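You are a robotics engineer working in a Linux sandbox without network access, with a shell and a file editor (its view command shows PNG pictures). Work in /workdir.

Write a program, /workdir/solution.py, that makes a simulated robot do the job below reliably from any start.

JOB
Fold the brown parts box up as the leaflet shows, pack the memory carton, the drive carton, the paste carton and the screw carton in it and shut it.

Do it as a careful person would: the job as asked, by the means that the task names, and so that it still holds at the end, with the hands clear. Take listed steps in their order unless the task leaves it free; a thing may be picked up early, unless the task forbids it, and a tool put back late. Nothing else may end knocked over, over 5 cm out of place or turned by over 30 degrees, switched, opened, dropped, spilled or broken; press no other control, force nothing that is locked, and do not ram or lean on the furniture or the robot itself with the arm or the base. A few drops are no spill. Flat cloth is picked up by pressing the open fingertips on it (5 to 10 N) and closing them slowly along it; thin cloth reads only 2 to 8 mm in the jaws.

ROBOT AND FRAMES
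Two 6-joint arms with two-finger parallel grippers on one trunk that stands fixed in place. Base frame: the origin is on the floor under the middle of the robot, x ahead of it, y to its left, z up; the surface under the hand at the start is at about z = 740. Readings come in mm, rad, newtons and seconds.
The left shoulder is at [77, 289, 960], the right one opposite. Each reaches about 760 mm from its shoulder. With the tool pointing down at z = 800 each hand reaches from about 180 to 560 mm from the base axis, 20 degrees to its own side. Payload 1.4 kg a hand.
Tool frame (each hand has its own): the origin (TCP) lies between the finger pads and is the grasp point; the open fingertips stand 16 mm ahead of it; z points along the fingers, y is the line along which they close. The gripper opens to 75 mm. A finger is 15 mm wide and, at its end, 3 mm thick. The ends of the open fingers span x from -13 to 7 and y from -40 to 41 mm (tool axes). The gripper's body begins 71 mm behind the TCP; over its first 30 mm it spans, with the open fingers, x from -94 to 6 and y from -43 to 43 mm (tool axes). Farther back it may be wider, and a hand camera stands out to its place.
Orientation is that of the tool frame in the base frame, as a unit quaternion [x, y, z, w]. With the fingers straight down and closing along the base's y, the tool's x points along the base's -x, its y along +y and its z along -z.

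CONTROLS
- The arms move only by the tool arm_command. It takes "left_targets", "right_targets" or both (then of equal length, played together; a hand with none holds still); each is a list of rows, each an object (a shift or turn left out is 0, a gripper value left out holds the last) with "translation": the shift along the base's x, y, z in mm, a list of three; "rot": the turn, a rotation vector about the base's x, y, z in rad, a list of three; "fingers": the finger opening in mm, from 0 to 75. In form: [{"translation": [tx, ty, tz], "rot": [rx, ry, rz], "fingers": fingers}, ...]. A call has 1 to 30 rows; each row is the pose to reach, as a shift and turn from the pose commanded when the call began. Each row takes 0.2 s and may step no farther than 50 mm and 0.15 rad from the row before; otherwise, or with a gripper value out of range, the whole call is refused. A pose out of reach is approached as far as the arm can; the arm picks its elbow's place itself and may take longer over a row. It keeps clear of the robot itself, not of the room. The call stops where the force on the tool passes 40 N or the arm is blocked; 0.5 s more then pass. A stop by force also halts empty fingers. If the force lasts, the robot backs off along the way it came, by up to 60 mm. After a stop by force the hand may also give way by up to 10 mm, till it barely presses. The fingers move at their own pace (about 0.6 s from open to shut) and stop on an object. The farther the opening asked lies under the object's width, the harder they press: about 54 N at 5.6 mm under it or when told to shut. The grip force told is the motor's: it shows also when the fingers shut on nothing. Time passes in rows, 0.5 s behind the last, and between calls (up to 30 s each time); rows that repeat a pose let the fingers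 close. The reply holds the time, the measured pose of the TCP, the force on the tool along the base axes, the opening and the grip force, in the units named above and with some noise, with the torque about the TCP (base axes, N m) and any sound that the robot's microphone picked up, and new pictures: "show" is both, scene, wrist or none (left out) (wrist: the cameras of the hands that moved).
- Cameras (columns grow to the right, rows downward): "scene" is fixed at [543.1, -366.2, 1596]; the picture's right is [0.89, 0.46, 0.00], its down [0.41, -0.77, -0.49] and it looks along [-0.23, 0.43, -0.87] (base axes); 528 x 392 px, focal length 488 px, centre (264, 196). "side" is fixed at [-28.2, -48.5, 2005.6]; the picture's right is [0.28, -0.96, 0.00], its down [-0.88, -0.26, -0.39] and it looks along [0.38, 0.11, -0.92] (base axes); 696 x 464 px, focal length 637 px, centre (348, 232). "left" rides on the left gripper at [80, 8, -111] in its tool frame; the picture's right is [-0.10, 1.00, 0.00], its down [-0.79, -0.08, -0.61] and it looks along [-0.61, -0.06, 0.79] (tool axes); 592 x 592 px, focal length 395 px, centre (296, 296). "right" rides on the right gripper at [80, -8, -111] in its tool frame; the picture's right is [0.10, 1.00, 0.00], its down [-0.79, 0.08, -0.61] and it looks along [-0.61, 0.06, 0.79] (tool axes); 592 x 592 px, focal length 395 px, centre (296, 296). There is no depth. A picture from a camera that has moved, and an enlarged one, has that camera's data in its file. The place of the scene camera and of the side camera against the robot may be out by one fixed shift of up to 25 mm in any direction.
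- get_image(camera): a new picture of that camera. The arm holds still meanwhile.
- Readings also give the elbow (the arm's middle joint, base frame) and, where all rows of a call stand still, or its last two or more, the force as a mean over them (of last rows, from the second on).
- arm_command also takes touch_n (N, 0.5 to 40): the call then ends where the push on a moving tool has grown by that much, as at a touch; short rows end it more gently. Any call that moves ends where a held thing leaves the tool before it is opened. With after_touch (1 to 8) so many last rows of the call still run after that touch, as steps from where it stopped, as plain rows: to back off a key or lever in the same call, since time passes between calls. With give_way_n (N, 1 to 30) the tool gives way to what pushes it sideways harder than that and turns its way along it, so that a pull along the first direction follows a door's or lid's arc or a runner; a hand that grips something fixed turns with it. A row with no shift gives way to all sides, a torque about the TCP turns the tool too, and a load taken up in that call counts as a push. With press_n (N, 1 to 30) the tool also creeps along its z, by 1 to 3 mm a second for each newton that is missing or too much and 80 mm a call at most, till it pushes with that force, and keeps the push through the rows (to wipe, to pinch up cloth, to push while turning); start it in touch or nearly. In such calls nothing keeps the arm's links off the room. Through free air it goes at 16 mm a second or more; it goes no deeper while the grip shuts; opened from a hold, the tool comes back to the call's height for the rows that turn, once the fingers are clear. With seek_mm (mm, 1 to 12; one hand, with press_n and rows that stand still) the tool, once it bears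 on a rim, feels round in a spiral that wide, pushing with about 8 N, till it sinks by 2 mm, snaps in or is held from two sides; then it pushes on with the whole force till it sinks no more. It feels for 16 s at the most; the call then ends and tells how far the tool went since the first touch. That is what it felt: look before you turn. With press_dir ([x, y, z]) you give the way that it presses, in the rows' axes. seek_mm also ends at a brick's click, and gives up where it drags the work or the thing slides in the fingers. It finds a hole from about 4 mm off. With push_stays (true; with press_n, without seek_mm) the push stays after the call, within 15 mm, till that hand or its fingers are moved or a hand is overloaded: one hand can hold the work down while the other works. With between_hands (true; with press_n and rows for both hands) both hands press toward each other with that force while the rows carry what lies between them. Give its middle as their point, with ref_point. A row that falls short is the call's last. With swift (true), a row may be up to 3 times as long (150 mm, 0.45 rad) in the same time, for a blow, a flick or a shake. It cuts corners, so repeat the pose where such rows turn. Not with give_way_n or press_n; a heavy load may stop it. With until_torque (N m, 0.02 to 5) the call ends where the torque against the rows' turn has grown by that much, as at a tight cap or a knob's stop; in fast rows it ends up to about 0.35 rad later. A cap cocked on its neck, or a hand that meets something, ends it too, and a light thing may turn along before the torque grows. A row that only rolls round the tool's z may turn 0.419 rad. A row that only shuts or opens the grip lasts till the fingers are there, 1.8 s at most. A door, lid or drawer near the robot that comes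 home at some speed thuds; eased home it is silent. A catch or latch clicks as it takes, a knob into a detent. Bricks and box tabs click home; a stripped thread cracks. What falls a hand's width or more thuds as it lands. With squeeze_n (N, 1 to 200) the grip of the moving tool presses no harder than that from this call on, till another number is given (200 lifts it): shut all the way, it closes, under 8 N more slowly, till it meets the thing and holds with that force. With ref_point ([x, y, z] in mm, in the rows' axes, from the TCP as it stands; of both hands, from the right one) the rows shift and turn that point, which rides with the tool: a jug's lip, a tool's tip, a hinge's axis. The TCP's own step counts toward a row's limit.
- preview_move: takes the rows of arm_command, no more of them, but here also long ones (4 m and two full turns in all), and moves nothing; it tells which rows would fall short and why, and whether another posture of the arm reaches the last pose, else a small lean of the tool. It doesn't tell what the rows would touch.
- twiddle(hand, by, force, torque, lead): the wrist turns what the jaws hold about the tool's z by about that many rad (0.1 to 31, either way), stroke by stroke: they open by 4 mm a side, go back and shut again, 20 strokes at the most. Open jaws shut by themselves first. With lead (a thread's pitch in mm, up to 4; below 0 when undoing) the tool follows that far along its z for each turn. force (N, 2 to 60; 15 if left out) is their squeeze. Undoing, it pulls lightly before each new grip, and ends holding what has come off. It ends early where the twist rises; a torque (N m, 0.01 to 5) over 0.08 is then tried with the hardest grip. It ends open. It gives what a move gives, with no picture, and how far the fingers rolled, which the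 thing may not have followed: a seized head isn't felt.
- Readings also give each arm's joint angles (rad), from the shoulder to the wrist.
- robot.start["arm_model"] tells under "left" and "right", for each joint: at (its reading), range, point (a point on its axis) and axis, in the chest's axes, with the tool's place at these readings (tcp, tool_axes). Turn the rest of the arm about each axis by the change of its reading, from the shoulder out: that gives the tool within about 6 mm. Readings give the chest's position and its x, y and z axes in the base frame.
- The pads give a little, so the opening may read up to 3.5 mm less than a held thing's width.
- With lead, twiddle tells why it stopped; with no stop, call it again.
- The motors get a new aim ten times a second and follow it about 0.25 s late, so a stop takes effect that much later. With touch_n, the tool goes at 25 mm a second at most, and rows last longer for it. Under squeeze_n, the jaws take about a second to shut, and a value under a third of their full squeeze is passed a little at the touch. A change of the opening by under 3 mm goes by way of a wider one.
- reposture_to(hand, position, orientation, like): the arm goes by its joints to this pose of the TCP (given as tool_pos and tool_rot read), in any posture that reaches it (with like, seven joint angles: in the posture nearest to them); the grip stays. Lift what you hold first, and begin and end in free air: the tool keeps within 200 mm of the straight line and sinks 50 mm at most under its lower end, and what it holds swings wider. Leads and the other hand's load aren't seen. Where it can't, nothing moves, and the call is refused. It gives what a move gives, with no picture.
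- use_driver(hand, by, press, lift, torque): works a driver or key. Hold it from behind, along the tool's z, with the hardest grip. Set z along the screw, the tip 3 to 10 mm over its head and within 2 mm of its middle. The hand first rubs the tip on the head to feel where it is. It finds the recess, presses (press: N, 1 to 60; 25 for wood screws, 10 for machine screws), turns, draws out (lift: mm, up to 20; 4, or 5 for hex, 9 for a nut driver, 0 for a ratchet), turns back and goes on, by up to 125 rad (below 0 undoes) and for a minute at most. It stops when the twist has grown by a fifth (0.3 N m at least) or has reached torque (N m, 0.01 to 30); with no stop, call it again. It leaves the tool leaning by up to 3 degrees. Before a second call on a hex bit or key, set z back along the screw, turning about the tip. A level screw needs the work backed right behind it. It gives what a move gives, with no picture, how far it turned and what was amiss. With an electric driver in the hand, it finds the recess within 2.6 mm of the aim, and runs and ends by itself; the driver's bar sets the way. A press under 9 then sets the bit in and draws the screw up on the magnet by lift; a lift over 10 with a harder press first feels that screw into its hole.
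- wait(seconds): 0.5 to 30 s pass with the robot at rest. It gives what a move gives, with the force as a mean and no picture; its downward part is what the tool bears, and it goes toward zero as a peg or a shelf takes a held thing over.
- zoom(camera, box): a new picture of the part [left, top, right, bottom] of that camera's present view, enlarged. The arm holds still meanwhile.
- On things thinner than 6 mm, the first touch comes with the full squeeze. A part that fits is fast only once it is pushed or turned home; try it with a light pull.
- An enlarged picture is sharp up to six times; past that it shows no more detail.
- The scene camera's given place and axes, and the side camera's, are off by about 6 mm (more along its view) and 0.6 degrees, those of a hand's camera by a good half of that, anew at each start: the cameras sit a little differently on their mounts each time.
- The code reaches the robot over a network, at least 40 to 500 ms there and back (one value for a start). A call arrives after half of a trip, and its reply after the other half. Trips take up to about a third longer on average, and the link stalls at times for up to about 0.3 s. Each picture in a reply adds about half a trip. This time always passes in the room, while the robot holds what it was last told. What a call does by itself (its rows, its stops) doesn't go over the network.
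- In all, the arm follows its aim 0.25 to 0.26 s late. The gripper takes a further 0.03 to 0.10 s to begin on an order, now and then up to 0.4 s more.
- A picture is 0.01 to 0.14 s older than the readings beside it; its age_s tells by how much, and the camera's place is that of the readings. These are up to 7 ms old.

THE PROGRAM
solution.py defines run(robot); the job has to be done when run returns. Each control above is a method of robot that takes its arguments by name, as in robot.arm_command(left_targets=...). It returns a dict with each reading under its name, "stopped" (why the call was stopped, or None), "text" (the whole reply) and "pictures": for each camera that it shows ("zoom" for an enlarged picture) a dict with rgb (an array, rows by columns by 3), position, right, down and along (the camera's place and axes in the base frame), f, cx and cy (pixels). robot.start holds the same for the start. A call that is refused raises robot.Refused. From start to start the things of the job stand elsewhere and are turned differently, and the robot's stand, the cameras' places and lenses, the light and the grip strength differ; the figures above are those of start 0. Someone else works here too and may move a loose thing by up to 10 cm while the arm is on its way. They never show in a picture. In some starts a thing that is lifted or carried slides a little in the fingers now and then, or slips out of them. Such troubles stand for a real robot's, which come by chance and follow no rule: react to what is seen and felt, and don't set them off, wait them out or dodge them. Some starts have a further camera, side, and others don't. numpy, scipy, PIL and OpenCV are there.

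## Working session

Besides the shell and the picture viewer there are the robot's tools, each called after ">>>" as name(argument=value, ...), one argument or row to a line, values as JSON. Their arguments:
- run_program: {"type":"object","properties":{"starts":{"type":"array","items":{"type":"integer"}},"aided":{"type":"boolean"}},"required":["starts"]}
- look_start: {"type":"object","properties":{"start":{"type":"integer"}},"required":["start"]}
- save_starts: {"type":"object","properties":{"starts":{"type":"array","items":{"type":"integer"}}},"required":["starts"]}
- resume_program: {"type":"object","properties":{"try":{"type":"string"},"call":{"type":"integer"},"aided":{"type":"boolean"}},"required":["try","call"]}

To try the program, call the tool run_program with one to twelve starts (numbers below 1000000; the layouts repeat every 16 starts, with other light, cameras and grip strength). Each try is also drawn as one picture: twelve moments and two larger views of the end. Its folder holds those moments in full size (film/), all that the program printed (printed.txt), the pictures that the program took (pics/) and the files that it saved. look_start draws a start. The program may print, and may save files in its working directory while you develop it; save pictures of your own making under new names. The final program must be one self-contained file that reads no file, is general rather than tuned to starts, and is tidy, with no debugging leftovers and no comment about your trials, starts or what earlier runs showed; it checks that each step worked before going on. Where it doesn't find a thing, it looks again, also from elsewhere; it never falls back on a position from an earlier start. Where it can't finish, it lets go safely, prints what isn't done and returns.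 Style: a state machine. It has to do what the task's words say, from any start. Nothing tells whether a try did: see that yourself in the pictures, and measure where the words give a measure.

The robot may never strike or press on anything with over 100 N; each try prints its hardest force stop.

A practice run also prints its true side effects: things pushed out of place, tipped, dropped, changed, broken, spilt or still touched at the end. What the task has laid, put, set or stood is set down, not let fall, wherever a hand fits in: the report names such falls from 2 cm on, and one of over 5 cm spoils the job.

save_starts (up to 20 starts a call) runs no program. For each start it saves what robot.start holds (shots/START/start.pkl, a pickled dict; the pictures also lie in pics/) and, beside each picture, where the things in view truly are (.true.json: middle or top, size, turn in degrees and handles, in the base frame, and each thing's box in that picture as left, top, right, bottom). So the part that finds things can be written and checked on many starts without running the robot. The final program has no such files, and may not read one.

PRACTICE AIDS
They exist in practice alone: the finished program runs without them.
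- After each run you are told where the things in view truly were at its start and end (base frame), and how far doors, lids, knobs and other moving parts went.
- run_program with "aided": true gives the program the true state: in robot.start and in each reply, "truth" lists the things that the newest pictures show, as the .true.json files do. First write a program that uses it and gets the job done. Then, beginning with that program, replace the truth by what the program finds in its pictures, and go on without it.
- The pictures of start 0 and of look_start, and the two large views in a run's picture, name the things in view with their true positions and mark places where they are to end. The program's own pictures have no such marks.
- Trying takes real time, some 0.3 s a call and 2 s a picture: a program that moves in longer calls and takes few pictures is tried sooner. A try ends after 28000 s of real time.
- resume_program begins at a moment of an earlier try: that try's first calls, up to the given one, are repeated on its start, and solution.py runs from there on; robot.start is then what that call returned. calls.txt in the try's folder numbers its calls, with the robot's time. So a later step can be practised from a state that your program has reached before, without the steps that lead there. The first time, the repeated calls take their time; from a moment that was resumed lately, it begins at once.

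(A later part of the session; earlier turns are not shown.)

>>> run_program(
  starts=[84,85,87,88,90,91,92,93,95],
  aided=true,
)

```text
start 84: the program ran to its end; ended at 1049 s after 609 calls; force stops 0; side effects: none; picture: runs/075_start84/film.png
truly, at the start (base frame, mm): brown parts box middle [432.0, 163.0, 741.0], turned 3.0 degrees; memory carton middle [314.0, -54.0, 749.0], turned 180.0 degrees; brown parts box inside top [432.0, 165.0, 743.0], turned 3.0 degrees; drive carton middle [576.0, -72.0, 749.0], turned 109.0 degrees; paste carton middle [497.0, -112.0, 750.0], turned -138.0 degrees; screw carton middle [299.0, -158.0, 750.0], turned -164.0 degrees; brown parts box left side middle [321.0, 158.0, 741.0], turned to 0.0 degrees (shut 90.0, open 0.0); brown parts box left front ear middle [326.0, 60.0, 741.0], turned to -0.0 degrees (shut 90.0, open 0.0); brown parts box left back ear middle [317.0, 253.0, 741.0], turned to 0.0 degrees (shut 90.0, open 0.0); brown parts box front wall middle [437.0, 67.0, 741.0], turned to -0.0 degrees (shut 90.0, open 0.0); brown parts box back wall middle [428.0, 259.0, 741.0], turned to -0.0 degrees (shut 90.0, open 0.0); brown parts box wall top middle [438.0, 39.0, 741.0], turned to -0.0 degrees (shut 90.0, open 0.0); brown parts box inner wall middle [439.0, 12.0, 741.0], turned to -0.0 degrees (shut 90.0, open 0.0); brown parts box right side middle [543.0, 168.0, 741.0], turned to 0.0 degrees (shut 90.0, open 0.0); brown parts box left lid wing middle [323.0, 348.0, 741.0], turned to 0.0 degrees (shut 90.0, open 0.0); brown parts box right front ear middle [548.0, 71.0, 741.0], turned to -0.0 degrees (shut 90.0, open 0.0)
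truly, at the end (base frame, mm): brown parts box middle [396.0, 49.0, 741.0], turned -2.0 degrees; memory carton middle [423.0, 71.0, 752.0], turned 178.0 degrees; brown parts box inside top [396.0, 51.0, 743.0], turned -2.0 degrees; drive carton middle [353.0, 78.0, 752.0], turned 89.0 degrees; paste carton middle [366.0, 22.0, 753.0], turned 178.0 degrees; screw carton middle [437.0, 18.0, 753.0], turned -93.0 degrees; brown parts box lid flap middle [401.0, 196.0, 916.0], turned to 56.2 degrees (shut 90.0, open 0.0); brown parts box left lid wing middle [321.0, 168.0, 849.0], turned to 97.2 degrees (shut 90.0, open 0.0); brown parts box lid middle [401.0, 181.0, 838.0], turned to 19.8 degrees (shut 90.0, open 0.0); brown parts box right lid wing middle [480.0, 162.0, 849.0], turned to 97.6 degrees (shut 90.0, open 0.0); brown parts box wall top middle [393.0, -19.0, 791.0], turned to 80.6 degrees (shut 90.0, open 0.0); brown parts box left front ear middle [336.0, -17.0, 767.0], turned to 89.6 degrees (shut 90.0, open 0.0); brown parts box left back ear middle [339.0, 119.0, 767.0], turned to 90.7 degrees (shut 90.0, open 0.0); brown parts box front wall middle [393.0, -22.0, 766.0], turned to 89.5 degrees (shut 90.0, open 0.0); brown parts box inner wall middle [393.0, -15.0, 767.0], turned to 98.5 degrees (shut 90.0, open 0.0); brown parts box back wall middle [399.0, 138.0, 760.0], turned to 46.9 degrees (shut 90.0, open 0.0)
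truly, parts that move: brown parts box left side turns from 90 (shut) to 0 (open) degrees: 0 at the start, 0 to 147.1 on the way, 88.7 at the end; brown parts box left front ear turns from 90 (shut) to 0 (open) degrees: -0 at the start, -29.5 to 156.5 on the way, 89.6 at the end; brown parts box left back ear turns from 90 (shut) to 0 (open) degrees: 0 at the start, -25.9 to 157.7 on the way, 90.7 at the end; brown parts box front wall turns from 90 (shut) to 0 (open) degrees: -0 at the start, -0.2 to 90.5 on the way, 89.5 at the end; brown parts box back wall turns from 90 (shut) to 0 (open) degrees: -0 at the start, -0.9 to 90.5 on the way, 46.9 at the end; brown parts box wall top turns from 90 (shut) to 0 (open) degrees: -0 at the start, -0 to 97.9 on the way, 80.6 at the end; brown parts box inner wall turns from 90 (shut) to 0 (open) degrees: -0 at the start, -0 to 107.9 on the way, 98.5 at the end; brown parts box right side turns from 90 (shut) to 0 (open) degrees: 0 at the start, 0 to 146.7 on the way, 88.7 at the end

start 85: the program ran to its end; ended at 725 s after 383 calls; force stops 3, the hardest at 45 N; side effects: none; picture: runs/075_start85/film.png
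truly, at the start (base frame, mm): brown parts box middle [476.0, 196.0, 741.0], turned 5.0 degrees; memory carton middle [658.0, -131.0, 749.0], turned -38.0 degrees; brown parts box inside top [475.0, 198.0, 743.0], turned 5.0 degrees; drive carton middle [455.0, -109.0, 749.0], turned 174.0 degrees; paste carton middle [392.0, -31.0, 750.0], turned 144.0 degrees; screw carton middle [551.0, -116.0, 750.0], turned 126.0 degrees; thumb screw middle [383.0, -500.0, 789.0], turned -90.0 degrees; thumb screw middle [467.0, -500.0, 789.0], turned -90.0 degrees; black fan middle [425.0, -456.0, 775.0], turned -90.0 degrees; red shroud middle [425.0, -420.0, 787.0], turned -90.0 degrees; brown parts box left side middle [365.0, 186.0, 741.0], turned to 0.0 degrees (shut 90.0, open 0.0); brown parts box left back ear middle [356.0, 281.0, 741.0], turned to 0.0 degrees (shut 90.0, open 0.0); graphics card middle [421.0, -417.0, 766.0], turned -90.0 degrees; black fan middle [425.0, -384.0, 775.0], turned -90.0 degrees; thumb screw middle [383.0, -340.0, 789.0], turned -90.0 degrees; brown parts box left front ear middle [374.0, 89.0, 741.0], turned to -0.0 degrees (shut 90.0, open 0.0)
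truly, at the end (base frame, mm): brown parts box middle [432.0, 158.0, 741.0], turned 0.0 degrees; memory carton middle [658.0, -131.0, 749.0], turned -38.0 degrees; brown parts box inside top [432.0, 160.0, 743.0], turned 0.0 degrees; drive carton middle [455.0, -109.0, 749.0], turned 174.0 degrees; paste carton middle [359.0, -120.0, 750.0], turned 146.0 degrees; screw carton middle [551.0, -116.0, 750.0], turned 126.0 degrees; brown parts box left back ear middle [371.0, 226.0, 767.0], turned to 89.9 degrees (shut 90.0, open 0.0); brown parts box left side middle [344.0, 158.0, 766.0], turned to 87.5 degrees (shut 90.0, open 0.0); brown parts box left lid wing middle [330.0, 348.0, 742.0], turned to 0.1 degrees (shut 90.0, open 0.0); brown parts box back wall middle [431.0, 255.0, 742.0], turned to 0.0 degrees (shut 90.0, open 0.0); yellow tray middle [405.0, -230.0, 752.0], turned -90.0 degrees; brown parts box left front ear middle [374.0, 88.0, 767.0], turned to 87.3 degrees (shut 90.0, open 0.0); brown parts box right back ear middle [492.0, 226.0, 767.0], turned to 92.5 degrees (shut 90.0, open 0.0); brown parts box lid middle [430.0, 346.0, 742.0], turned to -0.0 degrees (shut 90.0, open 0.0); brown parts box inner wall middle [432.0, 81.0, 795.0], turned to 52.8 degrees (shut 90.0, open 0.0); brown parts box wall top middle [433.0, 57.0, 783.0], turned to 55.7 degrees (shut 90.0, open 0.0)
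truly, parts that move: brown parts box left side turns from 90 (shut) to 0 (open) degrees: 0 at the start, 0 to 147.2 on the way, 87.5 at the end; brown parts box left back ear turns from 90 (shut) to 0 (open) degrees: 0 at the start, -26.4 to 155.7 on the way, 89.9 at the end; brown parts box left front ear turns from 90 (shut) to 0 (open) degrees: -0 at the start, -29.7 to 152.9 on the way, 87.3 at the end; brown parts box back wall turns from 90 (shut) to 0 (open) degrees: -0 at the start, -0 to 0.6 on the way, 0 at the end; brown parts box left lid wing turns from 90 (shut) to 0 (open) degrees: 0 at the start, 0 to 0.1 on the way, 0.1 at the end; brown parts box front wall turns from 90 (shut) to 0 (open) degrees: -0 at the start, -0.2 to 90.5 on the way, 51.6 at the end; brown parts box wall top turns from 90 (shut) to 0 (open) degrees: -0 at the start, -0.1 to 97.9 on the way, 55.7 at the end; brown parts box lid turns from 90 (shut) to 0 (open) degrees: -0 at the start, -0.3 to -0 on the way, -0 at the end

start 87: the program ran to its end; ended at 1224 s after 651 calls; force stops 0; side effects: none; picture: runs/075_start87/film.png
truly, at the start (base frame, mm): brown parts box middle [470.0, 292.0, 741.0], turned -2.0 degrees; memory carton middle [410.0, -62.0, 749.0], turned 116.0 degrees; brown parts box inside top [470.0, 294.0, 743.0], turned -2.0 degrees; drive carton middle [405.0, 80.0, 749.0], turned 30.0 degrees; paste carton middle [587.0, 46.0, 750.0], turned 2.0 degrees; screw carton middle [567.0, -95.0, 750.0], turned 63.0 degrees; thumb screw middle [383.0, -450.0, 789.0], turned -90.0 degrees; thumb screw middle [467.0, -450.0, 789.0], turned -90.0 degrees; black fan middle [425.0, -406.0, 775.0], turned -90.0 degrees; red shroud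 middle [425.0, -370.0, 787.0], turned -90.0 degrees; brown parts box left front ear middle [355.0, 199.0, 741.0], turned to -0.0 degrees (shut 90.0, open 0.0); graphics card middle [421.0, -367.0, 766.0], turned -90.0 degrees; black fan middle [425.0, -334.0, 775.0], turned -90.0 degrees; thumb screw middle [383.0, -290.0, 789.0], turned -90.0 degrees; brown parts box left side middle [359.0, 297.0, 741.0], turned to 0.0 degrees (shut 90.0, open 0.0); thumb screw middle [467.0, -290.0, 789.0], turned -90.0 degrees
truly, at the end (base frame, mm): brown parts box middle [436.0, 53.0, 741.0], turned -2.0 degrees; memory carton middle [464.0, 75.0, 752.0], turned -2.0 degrees; brown parts box inside top [436.0, 54.0, 743.0], turned -2.0 degrees; drive carton middle [395.0, 82.0, 752.0], turned 88.0 degrees; paste carton middle [407.0, 27.0, 753.0], turned -2.0 degrees; screw carton middle [480.0, 22.0, 753.0], turned 87.0 degrees; brown parts box wall top middle [434.0, -16.0, 791.0], turned to 80.8 degrees (shut 90.0, open 0.0); brown parts box left front ear middle [376.0, -14.0, 766.0], turned to 89.6 degrees (shut 90.0, open 0.0); yellow tray middle [405.0, -180.0, 752.0], turned -90.0 degrees; brown parts box left back ear middle [380.0, 123.0, 766.0], turned to 89.6 degrees (shut 90.0, open 0.0); thumb screw middle [383.0, -290.0, 789.0], turned -90.0 degrees; brown parts box front wall middle [434.0, -19.0, 766.0], turned to 89.5 degrees (shut 90.0, open 0.0); brown parts box lid flap middle [434.0, -8.0, 770.0], turned to 87.1 degrees (shut 90.0, open 0.0); brown parts box inner wall middle [434.0, -12.0, 767.0], turned to 98.3 degrees (shut 90.0, open 0.0); brown parts box left lid wing middle [357.0, 60.0, 772.0], turned to 96.8 degrees (shut 90.0, open 0.0);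 brown parts box left side middle [349.0, 56.0, 766.0], turned to 89.2 degrees (shut 90.0, open 0.0)
truly, parts that move: brown parts box left front ear turns from 90 (shut) to 0 (open) degrees: -0 at the start, -30.1 to 153.2 on the way, 89.6 at the end; brown parts box left side turns from 90 (shut) to 0 (open) degrees: 0 at the start, 0 to 147.2 on the way, 89.2 at the end; brown parts box front wall turns from 90 (shut) to 0 (open) degrees: -0 at the start, -0.2 to 90.5 on the way, 89.5 at the end; brown parts box wall top turns from 90 (shut) to 0 (open) degrees: -0 at the start, -0 to 98 on the way, 80.8 at the end; brown parts box inner wall turns from 90 (shut) to 0 (open) degrees: -0 at the start, -0 to 108.6 on the way, 98.3 at the end; brown parts box left back ear turns from 90 (shut) to 0 (open) degrees: 0 at the start, -27.2 to 157.2 on the way, 89.6 at the end; brown parts box back wall turns from 90 (shut) to 0 (open) degrees: -0 at the start, -0.3 to 90.6 on the way, 87.5 at the end; brown parts box left lid wing turns from 90 (shut) to 0 (open) degrees: 0 at the start, 0 to 165.5 on the way, 96.8 at the end

start 88: the program ran to its end; ended at 1278 s after 733 calls; force stops 0; side effects: none; picture: runs/075_start88/film.png
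truly, at the start (base frame, mm): brown parts box middle [384.0, 212.0, 741.0], turned 9.0 degrees; memory carton middle [315.0, -81.0, 749.0], turned -108.0 degrees; brown parts box inside top [383.0, 214.0, 743.0], turned 9.0 degrees; drive carton middle [380.0, -93.0, 749.0], turned -90.0 degrees; paste carton middle [539.0, -138.0, 750.0], turned 107.0 degrees; screw carton middle [519.0, -1.0, 750.0], turned -93.0 degrees; yellow tray middle [355.0, -230.0, 752.0], turned -90.0 degrees; thumb screw middle [333.0, -340.0, 789.0], turned -90.0 degrees; brown parts box left side middle [274.0, 194.0, 741.0], turned to 0.0 degrees (shut 90.0, open 0.0); cracked fan middle [465.0, -235.0, 747.0], turned -82.0 degrees; brown parts box inner wall middle [409.0, 62.0, 741.0], turned to -0.0 degrees (shut 90.0, open 0.0); brown parts box left front ear middle [290.0, 98.0, 741.0], turned to -0.0 degrees (shut 90.0, open 0.0); thumb screw middle [417.0, -340.0, 789.0], turned -90.0 degrees; brown parts box left back ear middle [259.0, 288.0, 741.0], turned to 0.0 degrees (shut 90.0, open 0.0); brown parts box wall top middle [404.0, 90.0, 741.0], turned to -0.0 degrees (shut 90.0, open 0.0); brown parts box front wall middle [399.0, 117.0, 741.0], turned to -0.0 degrees (shut 90.0, open 0.0)
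truly, at the end (base frame, mm): brown parts box middle [395.0, 51.0, 741.0], turned 0.0 degrees; memory carton middle [423.0, 76.0, 752.0], turned 179.0 degrees; brown parts box inside top [395.0, 53.0, 743.0], turned 0.0 degrees; drive carton middle [353.0, 73.0, 752.0], turned -91.0 degrees; paste carton middle [406.0, -128.0, 750.0], turned -1.0 degrees; screw carton middle [320.0, -82.0, 750.0], turned -92.0 degrees; brown parts box lid flap middle [395.0, 197.0, 917.0], turned to 55.5 degrees (shut 90.0, open 0.0); brown parts box left lid wing middle [315.0, 166.0, 849.0], turned to 97.2 degrees (shut 90.0, open 0.0); brown parts box lid middle [395.0, 182.0, 839.0], turned to 20.0 degrees (shut 90.0, open 0.0); brown parts box right lid wing middle [475.0, 166.0, 849.0], turned to 96.4 degrees (shut 90.0, open 0.0); brown parts box wall top middle [394.0, -17.0, 791.0], turned to 80.1 degrees (shut 90.0, open 0.0); brown parts box left front ear middle [337.0, -17.0, 767.0], turned to 89.6 degrees (shut 90.0, open 0.0); brown parts box front wall middle [394.0, -21.0, 766.0], turned to 89.5 degrees (shut 90.0, open 0.0); brown parts box left back ear middle [335.0, 119.0, 767.0], turned to 90.7 degrees (shut 90.0, open 0.0); brown parts box inner wall middle [394.0, -14.0, 768.0], turned to 99.0 degrees (shut 90.0, open 0.0); brown parts box back wall middle [395.0, 139.0, 760.0], turned to 47.3 degrees (shut 90.0, open 0.0)
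truly, parts that move: brown parts box left side turns from 90 (shut) to 0 (open) degrees: 0 at the start, 0 to 147.1 on the way, 88.7 at the end; brown parts box inner wall turns from 90 (shut) to 0 (open) degrees: -0 at the start, -0 to 108.5 on the way, 99 at the end; brown parts box left front ear turns from 90 (shut) to 0 (open) degrees: -0 at the start, -29.6 to 153.1 on the way, 89.6 at the end; brown parts box left back ear turns from 90 (shut) to 0 (open) degrees: 0 at the start, -26.2 to 157.5 on the way, 90.7 at the end; brown parts box wall top turns from 90 (shut) to 0 (open) degrees: -0 at the start, -0.1 to 98.1 on the way, 80.1 at the end; brown parts box front wall turns from 90 (shut) to 0 (open) degrees: -0 at the start, -0.3 to 90.5 on the way, 89.5 at the end; brown parts box back wall turns from 90 (shut) to 0 (open) degrees: -0 at the start, -0.5 to 90.6 on the way, 47.3 at the end; brown parts box left lid wing turns from 90 (shut) to 0 (open) degrees: 0 at the start, 0 to 165 on the way, 97.2 at the end

start 90: the program ran to its end; ended at 1301 s after 762 calls; force stops 0; side effects: none; picture: runs/075_start90/film.png
truly, at the start (base frame, mm): brown parts box middle [424.0, 255.0, 741.0], turned 21.0 degrees; memory carton middle [305.0, -34.0, 749.0], turned 63.0 degrees; brown parts box inside top [424.0, 257.0, 743.0], turned 21.0 degrees; drive carton middle [414.0, -43.0, 749.0], turned -150.0 degrees; paste carton middle [578.0, 6.0, 750.0], turned -7.0 degrees; screw carton middle [347.0, 51.0, 750.0], turned 163.0 degrees; brown parts box left side middle [320.0, 216.0, 741.0], turned to 0.0 degrees (shut 90.0, open 0.0); yellow tray middle [355.0, -180.0, 752.0], turned -90.0 degrees; brown parts box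 left back ear middle [286.0, 305.0, 741.0], turned to 0.0 degrees (shut 90.0, open 0.0); brown parts box left front ear middle [355.0, 125.0, 741.0], turned to -0.0 degrees (shut 90.0, open 0.0); brown parts box back wall middle [390.0, 345.0, 741.0], turned to -0.0 degrees (shut 90.0, open 0.0); brown parts box front wall middle [459.0, 165.0, 741.0], turned to -0.0 degrees (shut 90.0, open 0.0); thumb screw middle [333.0, -290.0, 789.0], turned -90.0 degrees; brown parts box wall top middle [469.0, 139.0, 741.0], turned to -0.0 degrees (shut 90.0, open 0.0); cracked fan middle [465.0, -185.0, 747.0], turned -82.0 degrees; thumb screw middle [417.0, -290.0, 789.0], turned -90.0 degrees
truly, at the end (base frame, mm): brown parts box middle [400.0, 48.0, 741.0], turned -2.0 degrees; memory carton middle [428.0, 71.0, 752.0], turned -3.0 degrees; brown parts box inside top [400.0, 50.0, 743.0], turned -2.0 degrees; drive carton middle [358.0, 72.0, 752.0], turned -92.0 degrees; paste carton middle [457.0, -73.0, 750.0], turned 0.0 degrees; screw carton middle [529.0, -122.0, 750.0], turned 29.0 degrees; brown parts box lid flap middle [405.0, 193.0, 917.0], turned to 56.0 degrees (shut 90.0, open 0.0); brown parts box left lid wing middle [324.0, 166.0, 849.0], turned to 96.8 degrees (shut 90.0, open 0.0); brown parts box lid middle [405.0, 179.0, 839.0], turned to 20.3 degrees (shut 90.0, open 0.0); brown parts box wall top middle [397.0, -20.0, 791.0], turned to 80.4 degrees (shut 90.0, open 0.0); brown parts box right lid wing middle [484.0, 160.0, 849.0], turned to 96.1 degrees (shut 90.0, open 0.0); brown parts box left front ear middle [339.0, -18.0, 767.0], turned to 89.6 degrees (shut 90.0, open 0.0); yellow tray middle [355.0, -180.0, 752.0], turned -90.0 degrees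; thumb screw middle [333.0, -290.0, 789.0], turned -90.0 degrees; brown parts box front wall middle [397.0, -24.0, 766.0], turned to 89.5 degrees (shut 90.0, open 0.0); brown parts box inner wall middle [397.0, -17.0, 767.0], turned to 98.6 degrees (shut 90.0, open 0.0)
truly, parts that move: brown parts box left side turns from 90 (shut) to 0 (open) degrees: 0 at the start, 0 to 147.3 on the way, 88.7 at the end; brown parts box left back ear turns from 90 (shut) to 0 (open) degrees: 0 at the start, -26.8 to 157.2 on the way, 90.4 at the end; brown parts box left front ear turns from 90 (shut) to 0 (open) degrees: -0 at the start, -30.6 to 156.8 on the way, 89.6 at the end; brown parts box back wall turns from 90 (shut) to 0 (open) degrees: -0 at the start, -0.8 to 90.6 on the way, 47.1 at the end; brown parts box front wall turns from 90 (shut) to 0 (open) degrees: -0 at the start, -0.2 to 90.5 on the way, 89.5 at the end; brown parts box wall top turns from 90 (shut) to 0 (open) degrees: -0 at the start, -0.1 to 97.9 on the way, 80.4 at the end; brown parts box inner wall turns from 90 (shut) to 0 (open) degrees: -0 at the start, -0 to 108.4 on the way, 98.6 at the end; brown parts box left lid wing turns from 90 (shut) to 0 (open) degrees: 0 at the start, 0 to 164.4 on the way, 96.8 at the end

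start 91: the program ran to its end; ended at 1117 s after 597 calls; force stops 0; side effects: none; picture: runs/075_start91/film.png
truly, at the start (base frame, mm): brown parts box middle [494.0, 171.0, 741.0], turned -18.0 degrees; memory carton middle [544.0, -105.0, 749.0], turned -84.0 degrees; brown parts box inside top [494.0, 173.0, 743.0], turned -18.0 degrees; drive carton middle [639.0, -176.0, 749.0], turned 64.0 degrees; paste carton middle [438.0, -109.0, 750.0], turned -60.0 degrees; screw carton middle [626.0, -19.0, 750.0], turned 151.0 degrees; thumb screw middle [433.0, -550.0, 789.0], turned -90.0 degrees; red shroud middle [475.0, -470.0, 787.0], turned -90.0 degrees; thumb screw middle [433.0, -390.0, 789.0], turned -90.0 degrees; black fan middle [475.0, -506.0, 775.0], turned -90.0 degrees; black fan middle [475.0, -434.0, 775.0], turned -90.0 degrees; thumb screw middle [517.0, -550.0, 789.0], turned -90.0 degrees; graphics card middle [471.0, -467.0, 766.0], turned -90.0 degrees; thumb screw middle [517.0, -390.0, 789.0], turned -90.0 degrees; brown parts box left front ear middle [357.0, 113.0, 741.0], turned to -0.0 degrees (shut 90.0, open 0.0); brown parts box left side middle [388.0, 206.0, 741.0], turned to -0.0 degrees (shut 90.0, open 0.0)
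truly, at the end (base frame, mm): brown parts box middle [436.0, 51.0, 741.0], turned -1.0 degrees; memory carton middle [464.0, 75.0, 752.0], turned 180.0 degrees; brown parts box inside top [436.0, 53.0, 743.0], turned -1.0 degrees; drive carton middle [394.0, 77.0, 752.0], turned 91.0 degrees; paste carton middle [411.0, 23.0, 753.0], turned 179.0 degrees; screw carton middle [480.0, 20.0, 753.0], turned -91.0 degrees; brown parts box wall top middle [435.0, -18.0, 791.0], turned to 80.6 degrees (shut 90.0, open 0.0); brown parts box left front ear middle [378.0, -17.0, 766.0], turned to 89.6 degrees (shut 90.0, open 0.0); brown parts box left back ear middle [378.0, 120.0, 766.0], turned to 89.6 degrees (shut 90.0, open 0.0); brown parts box lid flap middle [435.0, -9.0, 772.0], turned to 87.6 degrees (shut 90.0, open 0.0); brown parts box front wall middle [435.0, -21.0, 766.0], turned to 89.5 degrees (shut 90.0, open 0.0); brown parts box inner wall middle [435.0, -14.0, 767.0], turned to 98.5 degrees (shut 90.0, open 0.0); brown parts box left lid wing middle [356.0, 56.0, 773.0], turned to 96.9 degrees (shut 90.0, open 0.0); brown parts box left side middle [349.0, 52.0, 766.0], turned to 89.2 degrees (shut 90.0, open 0.0); brown parts box lid middle [436.0, 58.0, 791.0], turned to 92.0 degrees (shut 90.0, open 0.0); brown parts box back wall middle [437.0, 124.0, 766.0], turned to 87.4 degrees (shut 90.0, open 0.0)
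truly, parts that move: brown parts box left front ear turns from 90 (shut) to 0 (open) degrees: -0 at the start, -29.4 to 152.3 on the way, 89.6 at the end; brown parts box left side turns from 90 (shut) to 0 (open) degrees: -0 at the start, -0 to 147.1 on the way, 89.2 at the end; brown parts box inner wall turns from 90 (shut) to 0 (open) degrees: -0 at the start, -0 to 101.2 on the way, 98.5 at the end; brown parts box wall top turns from 90 (shut) to 0 (open) degrees: -0 at the start, -0.1 to 98 on the way, 80.6 at the end; brown parts box front wall turns from 90 (shut) to 0 (open) degrees: -0 at the start, -0.3 to 90.4 on the way, 89.5 at the end; brown parts box left back ear turns from 90 (shut) to 0 (open) degrees: 0 at the start, -26.7 to 154.2 on the way, 89.6 at the end; brown parts box back wall turns from 90 (shut) to 0 (open) degrees: -0 at the start, -0.5 to 90.6 on the way, 87.4 at the end; brown parts box left lid wing turns from 90 (shut) to 0 (open) degrees: 0 at the start, 0 to 165.3 on the way, 96.9 at the end

start 92: the program ran to its end; ended at 1328 s after 691 calls; force stops 1, the hardest at 42 N; side effects: none; picture: runs/075_start92/film.png
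truly, at the start (base frame, mm): brown parts box middle [416.0, 199.0, 741.0], turned 6.0 degrees; memory carton middle [302.0, -5.0, 749.0], turned -87.0 degrees; brown parts box inside top [415.0, 201.0, 743.0], turned 6.0 degrees; drive carton middle [406.0, -99.0, 749.0], turned -80.0 degrees; paste carton middle [313.0, -112.0, 750.0], turned 71.0 degrees; screw carton middle [461.0, -20.0, 750.0], turned 33.0 degrees; brown parts box left side middle [305.0, 187.0, 741.0], turned to 0.0 degrees (shut 90.0, open 0.0); brown parts box left front ear middle [316.0, 90.0, 741.0], turned to -0.0 degrees (shut 90.0, open 0.0); brown parts box front wall middle [426.0, 103.0, 741.0], turned to -0.0 degrees (shut 90.0, open 0.0); brown parts box wall top middle [429.0, 76.0, 741.0], turned to -0.0 degrees (shut 90.0, open 0.0); brown parts box left back ear middle [295.0, 282.0, 741.0], turned to 0.0 degrees (shut 90.0, open 0.0); brown parts box back wall middle [405.0, 295.0, 741.0], turned to -0.0 degrees (shut 90.0, open 0.0); brown parts box inner wall middle [432.0, 48.0, 741.0], turned to -0.0 degrees (shut 90.0, open 0.0); yellow tray middle [355.0, -230.0, 752.0], turned -90.0 degrees; brown parts box right side middle [526.0, 211.0, 741.0], turned to 0.0 degrees (shut 90.0, open 0.0); brown parts box right front ear middle [537.0, 114.0, 741.0], turned to -0.0 degrees (shut 90.0, open 0.0)
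truly, at the end (base frame, mm): brown parts box middle [398.0, 48.0, 741.0], turned -2.0 degrees; memory carton middle [424.0, 72.0, 752.0], turned 177.0 degrees; brown parts box inside top [398.0, 49.0, 743.0], turned -2.0 degrees; drive carton middle [354.0, 79.0, 752.0], turned -92.0 degrees; paste carton middle [369.0, 22.0, 753.0], turned -2.0 degrees; screw carton middle [438.0, 19.0, 753.0], turned 88.0 degrees; brown parts box wall top middle [395.0, -21.0, 791.0], turned to 81.7 degrees (shut 90.0, open 0.0); brown parts box left front ear middle [337.0, -18.0, 766.0], turned to 89.6 degrees (shut 90.0, open 0.0); brown parts box front wall middle [395.0, -24.0, 766.0], turned to 89.5 degrees (shut 90.0, open 0.0); brown parts box inner wall middle [395.0, -17.0, 767.0], turned to 97.3 degrees (shut 90.0, open 0.0); brown parts box left back ear middle [341.0, 118.0, 766.0], turned to 89.7 degrees (shut 90.0, open 0.0); brown parts box lid flap middle [395.0, -12.0, 766.0], turned to 85.5 degrees (shut 90.0, open 0.0); yellow tray middle [355.0, -230.0, 752.0], turned -90.0 degrees; brown parts box back wall middle [401.0, 120.0, 766.0], turned to 87.6 degrees (shut 90.0, open 0.0); brown parts box lid middle [398.0, 55.0, 788.0], turned to 94.2 degrees (shut 90.0, open 0.0); brown parts box right front ear middle [452.0, -23.0, 766.0], turned to 89.6 degrees (shut 90.0, open 0.0)
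truly, parts that move: brown parts box left side turns from 90 (shut) to 0 (open) degrees: 0 at the start, 0 to 147 on the way, 89.6 at the end; brown parts box left front ear turns from 90 (shut) to 0 (open) degrees: -0 at the start, -29.2 to 154.7 on the way, 89.6 at the end; brown parts box front wall turns from 90 (shut) to 0 (open) degrees: -0 at the start, -0.2 to 90.5 on the way, 89.5 at the end; brown parts box wall top turns from 90 (shut) to 0 (open) degrees: -0 at the start, -0.1 to 98.2 on the way, 81.7 at the end; brown parts box left back ear turns from 90 (shut) to 0 (open) degrees: 0 at the start, -26.3 to 156.4 on the way, 89.7 at the end; brown parts box back wall turns from 90 (shut) to 0 (open) degrees: -0 at the start, -0.3 to 90.6 on the way, 87.6 at the end; brown parts box inner wall turns from 90 (shut) to 0 (open) degrees: -0 at the start, -0 to 108.2 on the way, 97.3 at the end; brown parts box right side turns from 90 (shut) to 0 (open) degrees: 0 at the start, 0 to 147.4 on the way, 89.3 at the end

start 93: the program ran to its end; ended at 1151 s after 694 calls; force stops 0; side effects: none; picture: runs/075_start93/film.png
truly, at the start (base frame, mm): brown parts box middle [370.0, 192.0, 741.0], turned 3.0 degrees; memory carton middle [314.0, -177.0, 749.0], turned 87.0 degrees; brown parts box inside top [370.0, 194.0, 743.0], turned 3.0 degrees; drive carton middle [494.0, -40.0, 749.0], turned -32.0 degrees; paste carton middle [321.0, -100.0, 750.0], turned 180.0 degrees; screw carton middle [556.0, -204.0, 750.0], turned 53.0 degrees; yellow tray middle [355.0, -280.0, 752.0], turned -90.0 degrees; cracked fan middle [465.0, -285.0, 747.0], turned -82.0 degrees; brown parts box left front ear middle [265.0, 89.0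, 741.0], turned to -0.0 degrees (shut 90.0, open 0.0); brown parts box front wall middle [376.0, 96.0, 741.0], turned to -0.0 degrees (shut 90.0, open 0.0); thumb screw middle [333.0, -390.0, 789.0], turned -90.0 degrees; brown parts box wall top middle [377.0, 68.0, 741.0], turned to -0.0 degrees (shut 90.0, open 0.0); thumb screw middle [417.0, -390.0, 789.0], turned -90.0 degrees; brown parts box left side middle [259.0, 186.0, 741.0], turned to -0.0 degrees (shut 90.0, open 0.0); brown parts box inner wall middle [379.0, 41.0, 741.0], turned to -0.0 degrees (shut 90.0, open 0.0); brown parts box right front ear middle [487.0, 101.0, 741.0], turned to -0.0 degrees (shut 90.0, open 0.0)
truly, at the end (base frame, mm): brown parts box middle [403.0, 56.0, 741.0], turned -3.0 degrees; memory carton middle [430.0, 76.0, 752.0], turned -3.0 degrees; brown parts box inside top [403.0, 58.0, 743.0], turned -3.0 degrees; drive carton middle [363.0, 78.0, 752.0], turned 86.0 degrees; paste carton middle [458.0, -184.0, 750.0], turned -121.0 degrees; screw carton middle [556.0, -204.0, 750.0], turned 53.0 degrees; brown parts box lid flap middle [411.0, 203.0, 916.0], turned to 55.1 degrees (shut 90.0, open 0.0); brown parts box left lid wing middle [330.0, 176.0, 849.0], turned to 97.1 degrees (shut 90.0, open 0.0); brown parts box lid middle [410.0, 187.0, 839.0], turned to 19.6 degrees (shut 90.0, open 0.0); brown parts box right lid wing middle [489.0, 167.0, 849.0], turned to 97.8 degrees (shut 90.0, open 0.0); brown parts box wall top middle [399.0, -13.0, 791.0], turned to 80.9 degrees (shut 90.0, open 0.0); brown parts box left front ear middle [341.0, -9.0, 767.0], turned to 89.6 degrees (shut 90.0, open 0.0); brown parts box left back ear middle [347.0, 127.0, 767.0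], turned to 90.0 degrees (shut 90.0, open 0.0); brown parts box front wall middle [399.0, -16.0, 766.0], turned to 89.5 degrees (shut 90.0, open 0.0); brown parts box inner wall middle [399.0, -9.0, 767.0], turned to 98.1 degrees (shut 90.0, open 0.0); brown parts box back wall middle [408.0, 144.0, 760.0], turned to 47.0 degrees (shut 90.0, open 0.0)
truly, parts that move: brown parts box left front ear turns from 90 (shut) to 0 (open) degrees: -0 at the start, -29.2 to 153.3 on the way, 89.6 at the end; brown parts box front wall turns from 90 (shut) to 0 (open) degrees: -0 at the start, -0.2 to 90.4 on the way, 89.5 at the end; brown parts box wall top turns from 90 (shut) to 0 (open) degrees: -0 at the start, -0.1 to 97.9 on the way, 80.9 at the end; brown parts box left side turns from 90 (shut) to 0 (open) degrees: -0 at the start, -0 to 147.1 on the way, 88.8 at the end; brown parts box inner wall turns from 90 (shut) to 0 (open) degrees: -0 at the start, -0 to 106.3 on the way, 98.1 at the end; brown parts box right front ear turns from 90 (shut) to 0 (open) degrees: -0 at the start, -28.7 to 155.4 on the way, 89.6 at the end; brown parts box left back ear turns from 90 (shut) to 0 (open) degrees: 0 at the start, -26.4 to 156 on the way, 90 at the end; brown parts box back wall turns from 90 (shut) to 0 (open) degrees: -0 at the start, -0.9 to 90.5 on the way, 47 at the end

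start 95: the program ran to its end; ended at 1218 s after 590 calls; force stops 0; side effects: none; picture: runs/075_start95/film.png
truly, at the start (base frame, mm): brown parts box middle [495.0, 183.0, 741.0], turned 3.0 degrees; memory carton middle [369.0, -131.0, 749.0], turned 78.0 degrees; brown parts box inside top [495.0, 185.0, 743.0], turned 3.0 degrees; drive carton middle [493.0, -156.0, 749.0], turned -139.0 degrees; paste carton middle [485.0, -64.0, 750.0], turned 121.0 degrees; screw carton middle [690.0, -90.0, 750.0], turned 40.0 degrees; brown parts box left side middle [384.0, 178.0, 741.0], turned to 0.0 degrees (shut 90.0, open 0.0); brown parts box left back ear middle [379.0, 273.0, 741.0], turned to 0.0 degrees (shut 90.0, open 0.0); brown parts box left front ear middle [389.0, 80.0, 741.0], turned to -0.0 degrees (shut 90.0, open 0.0); thumb screw middle [383.0, -390.0, 789.0], turned -90.0 degrees; thumb screw middle [383.0, -550.0, 789.0], turned -90.0 degrees; brown parts box back wall middle [490.0, 279.0, 741.0], turned to -0.0 degrees (shut 90.0, open 0.0); brown parts box front wall middle [499.0, 87.0, 741.0], turned to -0.0 degrees (shut 90.0, open 0.0); red shroud middle [425.0, -470.0, 787.0], turned -90.0 degrees; brown parts box left lid wing middle [385.0, 368.0, 741.0], turned to 0.0 degrees (shut 90.0, open 0.0); brown parts box wall top middle [501.0, 59.0, 741.0], turned to -0.0 degrees (shut 90.0, open 0.0)
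truly, at the end (base frame, mm): brown parts box middle [433.0, 52.0, 741.0], turned -1.0 degrees; memory carton middle [464.0, 75.0, 752.0], turned -1.0 degrees; brown parts box inside top [433.0, 54.0, 743.0], turned -1.0 degrees; drive carton middle [394.0, 79.0, 752.0], turned -91.0 degrees; paste carton middle [408.0, 24.0, 753.0], turned 177.0 degrees; screw carton middle [477.0, 24.0, 753.0], turned 88.0 degrees; brown parts box wall top middle [432.0, -16.0, 791.0], turned to 81.5 degrees (shut 90.0, open 0.0); brown parts box left front ear middle [374.0, -15.0, 766.0], turned to 89.6 degrees (shut 90.0, open 0.0); brown parts box left back ear middle [376.0, 122.0, 766.0], turned to 89.6 degrees (shut 90.0, open 0.0); brown parts box front wall middle [432.0, -19.0, 766.0], turned to 89.5 degrees (shut 90.0, open 0.0); brown parts box inner wall middle [432.0, -12.0, 767.0], turned to 97.6 degrees (shut 90.0, open 0.0); brown parts box lid flap middle [432.0, -8.0, 769.0], turned to 86.7 degrees (shut 90.0, open 0.0); brown parts box left lid wing middle [354.0, 59.0, 771.0], turned to 96.6 degrees (shut 90.0, open 0.0); brown parts box left side middle [347.0, 55.0, 766.0], turned to 89.3 degrees (shut 90.0, open 0.0); brown parts box back wall middle [435.0, 125.0, 766.0], turned to 87.5 degrees (shut 90.0, open 0.0); brown parts box lid middle [434.0, 59.0, 790.0], turned to 93.0 degrees (shut 90.0, open 0.0)
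truly, parts that move: brown parts box left side turns from 90 (shut) to 0 (open) degrees: 0 at the start, 0 to 147 on the way, 89.3 at the end; brown parts box left back ear turns from 90 (shut) to 0 (open) degrees: 0 at the start, -26.2 to 156.8 on the way, 89.6 at the end; brown parts box left front ear turns from 90 (shut) to 0 (open) degrees: -0 at the start, -29.2 to 151.5 on the way, 89.6 at the end; brown parts box back wall turns from 90 (shut) to 0 (open) degrees: -0 at the start, -0.9 to 90.6 on the way, 87.5 at the end; brown parts box front wall turns from 90 (shut) to 0 (open) degrees: -0 at the start, -0.3 to 90.3 on the way, 89.5 at the end; brown parts box left lid wing turns from 90 (shut) to 0 (open) degrees: 0 at the start, 0 to 164.4 on the way, 96.6 at the end; brown parts box wall top turns from 90 (shut) to 0 (open) degrees: -0 at the start, -0 to 97.9 on the way, 81.5 at the end; brown parts box inner wall turns from 90 (shut) to 0 (open) degrees: -0 at the start, -0.1 to 99.9 on the way, 97.6 at the end
```

```bash
cd /workdir; ./sum.sh 075 240 | cut -c1-900
```

```text
== 075_start84 240fo:LF93~90 256fo:RF92 278ra:LS88,RS89,FW28,IW4 [!#285 stopped in row 10 (right hand): the held thing left the tool; the commande] [!#295 heard: click, click] 305ro:LF104~90,RF80,FW87,WT46~80,IW91~99 316br:LF90,RF90,WT81,IW98,@395,59,-0 331lo:LW14 345lo:RW13 359lo:FL14 377cr:LW96 395cr:RW99 413cr:FL58 430ra:BW30 445ra:BW44,LID6 459cr:LID20 473fi: 491pa:FL64~56 [W: the drive carton isn't where it was put] 506pa: 531pa:~(-1,3,0) 549pa: 567pa: 585pa: [W: there is no way to get at the screw carton] 588pa: 591pa: 594pa: 597pa: 600pa: 603pa: 606pa: 609pa: [Not done: pack the screw carton, shut th] [mem 252 cpu 74.385075403] 1032 s q 0.48 0.58
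== 075_start85 249fo:RS79,RB92 265fo:LF93~89 281fo:RF92 303ra:LS89,RS90,FW27,IW10~6,WT0 [!#310 stopped in row 9 (right hand): the held thing left the tool; the commanded] 331ro:FW53,WT51~56,IW60~55 [!#338 stopped in row 9 (right hand): the force on the tool passed its limit at 4] [W: a move of the right hand was cut short] 348ro:LF94~89 [!#355 stopped in row 9 (right hand): the force on the tool passed its limit at 4] [W: a move of the right hand was cut short] 365ro: [!#372 stopped in row 8 (right hand): the force on the tool passed its limit at 4] [W: a move of the right hand was cut short] 383ro:WT59,IW50 [Not done: roll in the inner wall, lock t] [mem 249 cpu 44.168382236] 724 s q 0.42 0.57
== 075_start87 248ra:LS86,LF-13,LB-12 266ra:RS89,RF-13,RB-12 282fo:LS81,LB91 298fo:RS80,RB90 314fo:LF92~89 330fo:RF93 352ra:LS87,RS90,FW28,IW6 [!#368 heard: click, click] 376ro:LF80~90,RF87,FW90,WT53~80,IW80 387br:LF90,WT81,IW98,@436,52,-0 401lo: 415lo:LW6~9 429lo:RW12 443lo:FL9~12 461cr:LW96 479cr:RW100 497cr:FL60~57 514ra:BW25,LID4~-0 529ra:BW42,LID9 543cr:BW46,LID24,FL63~57,~(-1,3,0) 557fi: 575pa: 594pa: 612pa: 630pa: 651sh:BW90,LID87,FL44~87,LW112~97,~(0,3,0) [The box is folded, packed and shut.] [mem 251 cpu 64.735528869] 1223 s q 0.41 0.60
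== 075_start88 243ra:RS88,RF-13,RB-11 259fo:LS80,LB90 275fo:RS78,RB90 291fo:LF92~88 307fo:LF96~88,RF92 329ra:LS88,RS88,LB89,FW21,WT11~5,IW16~5 [!#339 stopped in row 3 (right hand): the held thing left the tool; the commanded] [!#347 heard: click, click] 357ro:LF82~90,RF84,FW89,WT65~80,IW70~99 368br:LF90,RF90,WT81,IW98,@395,54,-0 383lo:LW8~12 397lo:RW7 411lo:FL13 429cr:LW97 447cr:RW98 465cr:FL58~56 482ra:BW30~28 497ra:BW40~44,LID10~6 511cr:BW45,LID24 525fi: 543pa: 561pa: 579pa: [W: the paste carton isn't where it was put] 597pa: 625pa: 643pa: 661pa: 679pa: 697pa: 715pa: 733pa: [Not done: pack the paste carton, pack th] [mem 251 cpu 66.414442289] 1278 s q 0.31 0.52
== 075_start90 243lo:RS12 261ra:LS87,LF-14,LB-12 279ra:RS88,RF-12,RB-11 295fo:LS82,LB92 311fo:RS78,RB90 327fo:LF90 343fo:RF92 365ra:LS90~88,RS88,FW29 [!#381 heard: click, click] 389ro:LF84,RF84,LB89,FW90,WT69~80,IW88 400br:LF90,RF90,WT81,IW98,@397,56,-0 416lo:LW10~14 431lo:RW8 445lo:FL12~14 463cr:LW96 481cr:RW98 499cr:FL61~56 516ra:BW30,FL57 531ra:BW38,LID12~5 545cr:BW45,LID24,FL61~56,~(-0,3,0) 559fi:~(-0,3,0) 578pa:~(0,3,0) 596pa:~(-0,3,0) 614pa:~(0,3,0) 632pa:~(-0,3,0) [!#636 right hand out of reach, approached as far as the arm can: row 3 (row 3: t] [W: a move of the right hand was cut short] 642pa:LB92,~(0,3,0) [!#656 right hand out of reach, approached as far as the arm can: row 2 (row 2: t] [W: a move of the right hand was cut short] 662pa:~(0,3,0) 690pa:~(0,3,0) 708pa:~(0,3,0) 726pa:~(0,3,0) 744pa:~(-0,3,0) 762pa:~(0,3,0) [Not done: pack the paste carton, pack th] [mem 254 cpu 70.
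== 075_start91 254fo:LF90 270fo:RF90 292ra:LS88,RS89,FW21,WT3,IW25~8 [!#303 stopped in row 3 (right hand): the held thing left the tool; the commanded] [!#309 heard: click, click] 319ro:LF79~90,RF81,FW90,WT82,IW96 330br:LF90,RF90,@436,54,0 347lo:LW11 361lo:RW12 375lo:FL10 393cr:LW97 411cr:RW101 429cr:FL60~57 446ra:BW27 461ra:BW41,LID10 475cr:BW46,LID22 489fi: 507pa: 525pa: 543pa: 558pa: 576pa: 597sh:LB79~90,RB80,BW90~87,LID90,FL54~88,LW112~97,~(0,3,1) [The box is folded, packed and shut.] [mem 246 cpu 59.730836353] 1116 s q 0.39 0.58
== 075_start92 241ra:RS88,RF-14,RB-12 257fo:LS81,LB91 273fo:RS80,RB90 289fo:LF94~90 305fo:RF94 327ra:LS88,RS88,LF95~90,FW23,IW19~8 [!#336 stopped in row 3 (right hand): the held thing left the tool; the commanded] [!#345 heard: click, click] 355ro:LF82~90,RF83,FW89,WT74~80,IW66~99 366br:LF90,RF90,WT81,IW98,@395,52,-0 382lo:LW9~12 396lo:RW9,~(-0,3,-0) 410lo:FL11 428cr:LW97 446cr:RW100,~(-0,3,-0) 464cr:FL58 481ra:BW23,LID6~-1 496ra:BW42 510cr:BW48,LID21,~(-1,3,-0) 524fi:~(-1,3,-0) 542pa:~(-1,3,-0) 560pa:~(-1,3,-0) 575pa: 590pa: 605pa: 620pa:~(-1,3,-0) 638pa:~(-1,3,-0) 656pa:~(-0,3,-0) 677sh:BW87,LID88~93,FL120~87,LW107,RW106,~(-1,3,-0) 691sh:BW90~88,FL87 [The box is folded, packed and shut.] [mem 249 cpu 71.854675402] 1326 s q 0.45 0.58
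== 075_start93 240fo:RS80,RB90 256fo:LF91~88 272fo:RF90 294ra:LS87,RS87,LF93~88,FW28,IW6 [!#301 stopped in row 10 (right hand): the held thing left the tool; the commande] [!#305 stopped in row 3 (right hand): the held thing left the tool; the commanded] [!#313 heard: click, click] 323ro:RS91,LF83~90,RF84,FW90,WT79,IW97 334br:LF90,RF90,@402,58,-1 349lo:LW14 363lo:RW14 377lo:FL14 395cr:LW97 413cr:RW99 431cr:FL58~55 448ra:BW25 463ra:BW37~44,LID14~4,FL53 477cr:BW47,LID20,FL59 491fi: 509pa: 527pa:FL60~55 [W: the fingers missed the paste carton] 540pa: 568pa: 586pa: 604pa: 622pa: 640pa: 658pa: 676pa: 694pa: [Not done: pack the paste carton, pack th] [mem 252 cpu 64.817166638] 1150 s q 0.40 0.60
== 075_start95 248fo:LF90~88 264fo:RF94 286ra:LS88,RS89,FW24,IW22~8,WT0 [!#297 heard: click, click] [!#297 stopped in row 3 (right hand): the held thing left the tool; the commanded] 313ro:LF81~90,RF80,FW90,WT85,IW109~98 324br:LF90,RF90,RB93,WT81,IW98,@436,56,-0 339lo:LW12~14 353lo:RW8 368lo:FL12 386cr:LW97 404cr:RW100 422cr:FL58 439ra:BW28 454ra:BW39,LID12~6 468cr:BW45~47,LID24,FL63 482fi: 500pa: 518pa: 536pa: 551pa: 569pa: 590sh:LB82~90,RB80,BW90~88,LID93,FL87,LW102~97,~(1,3,-0) [The box is folded, packed and shut.] [mem 255 cpu 59.215294467] 1216 s q 0.47 0.60
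```

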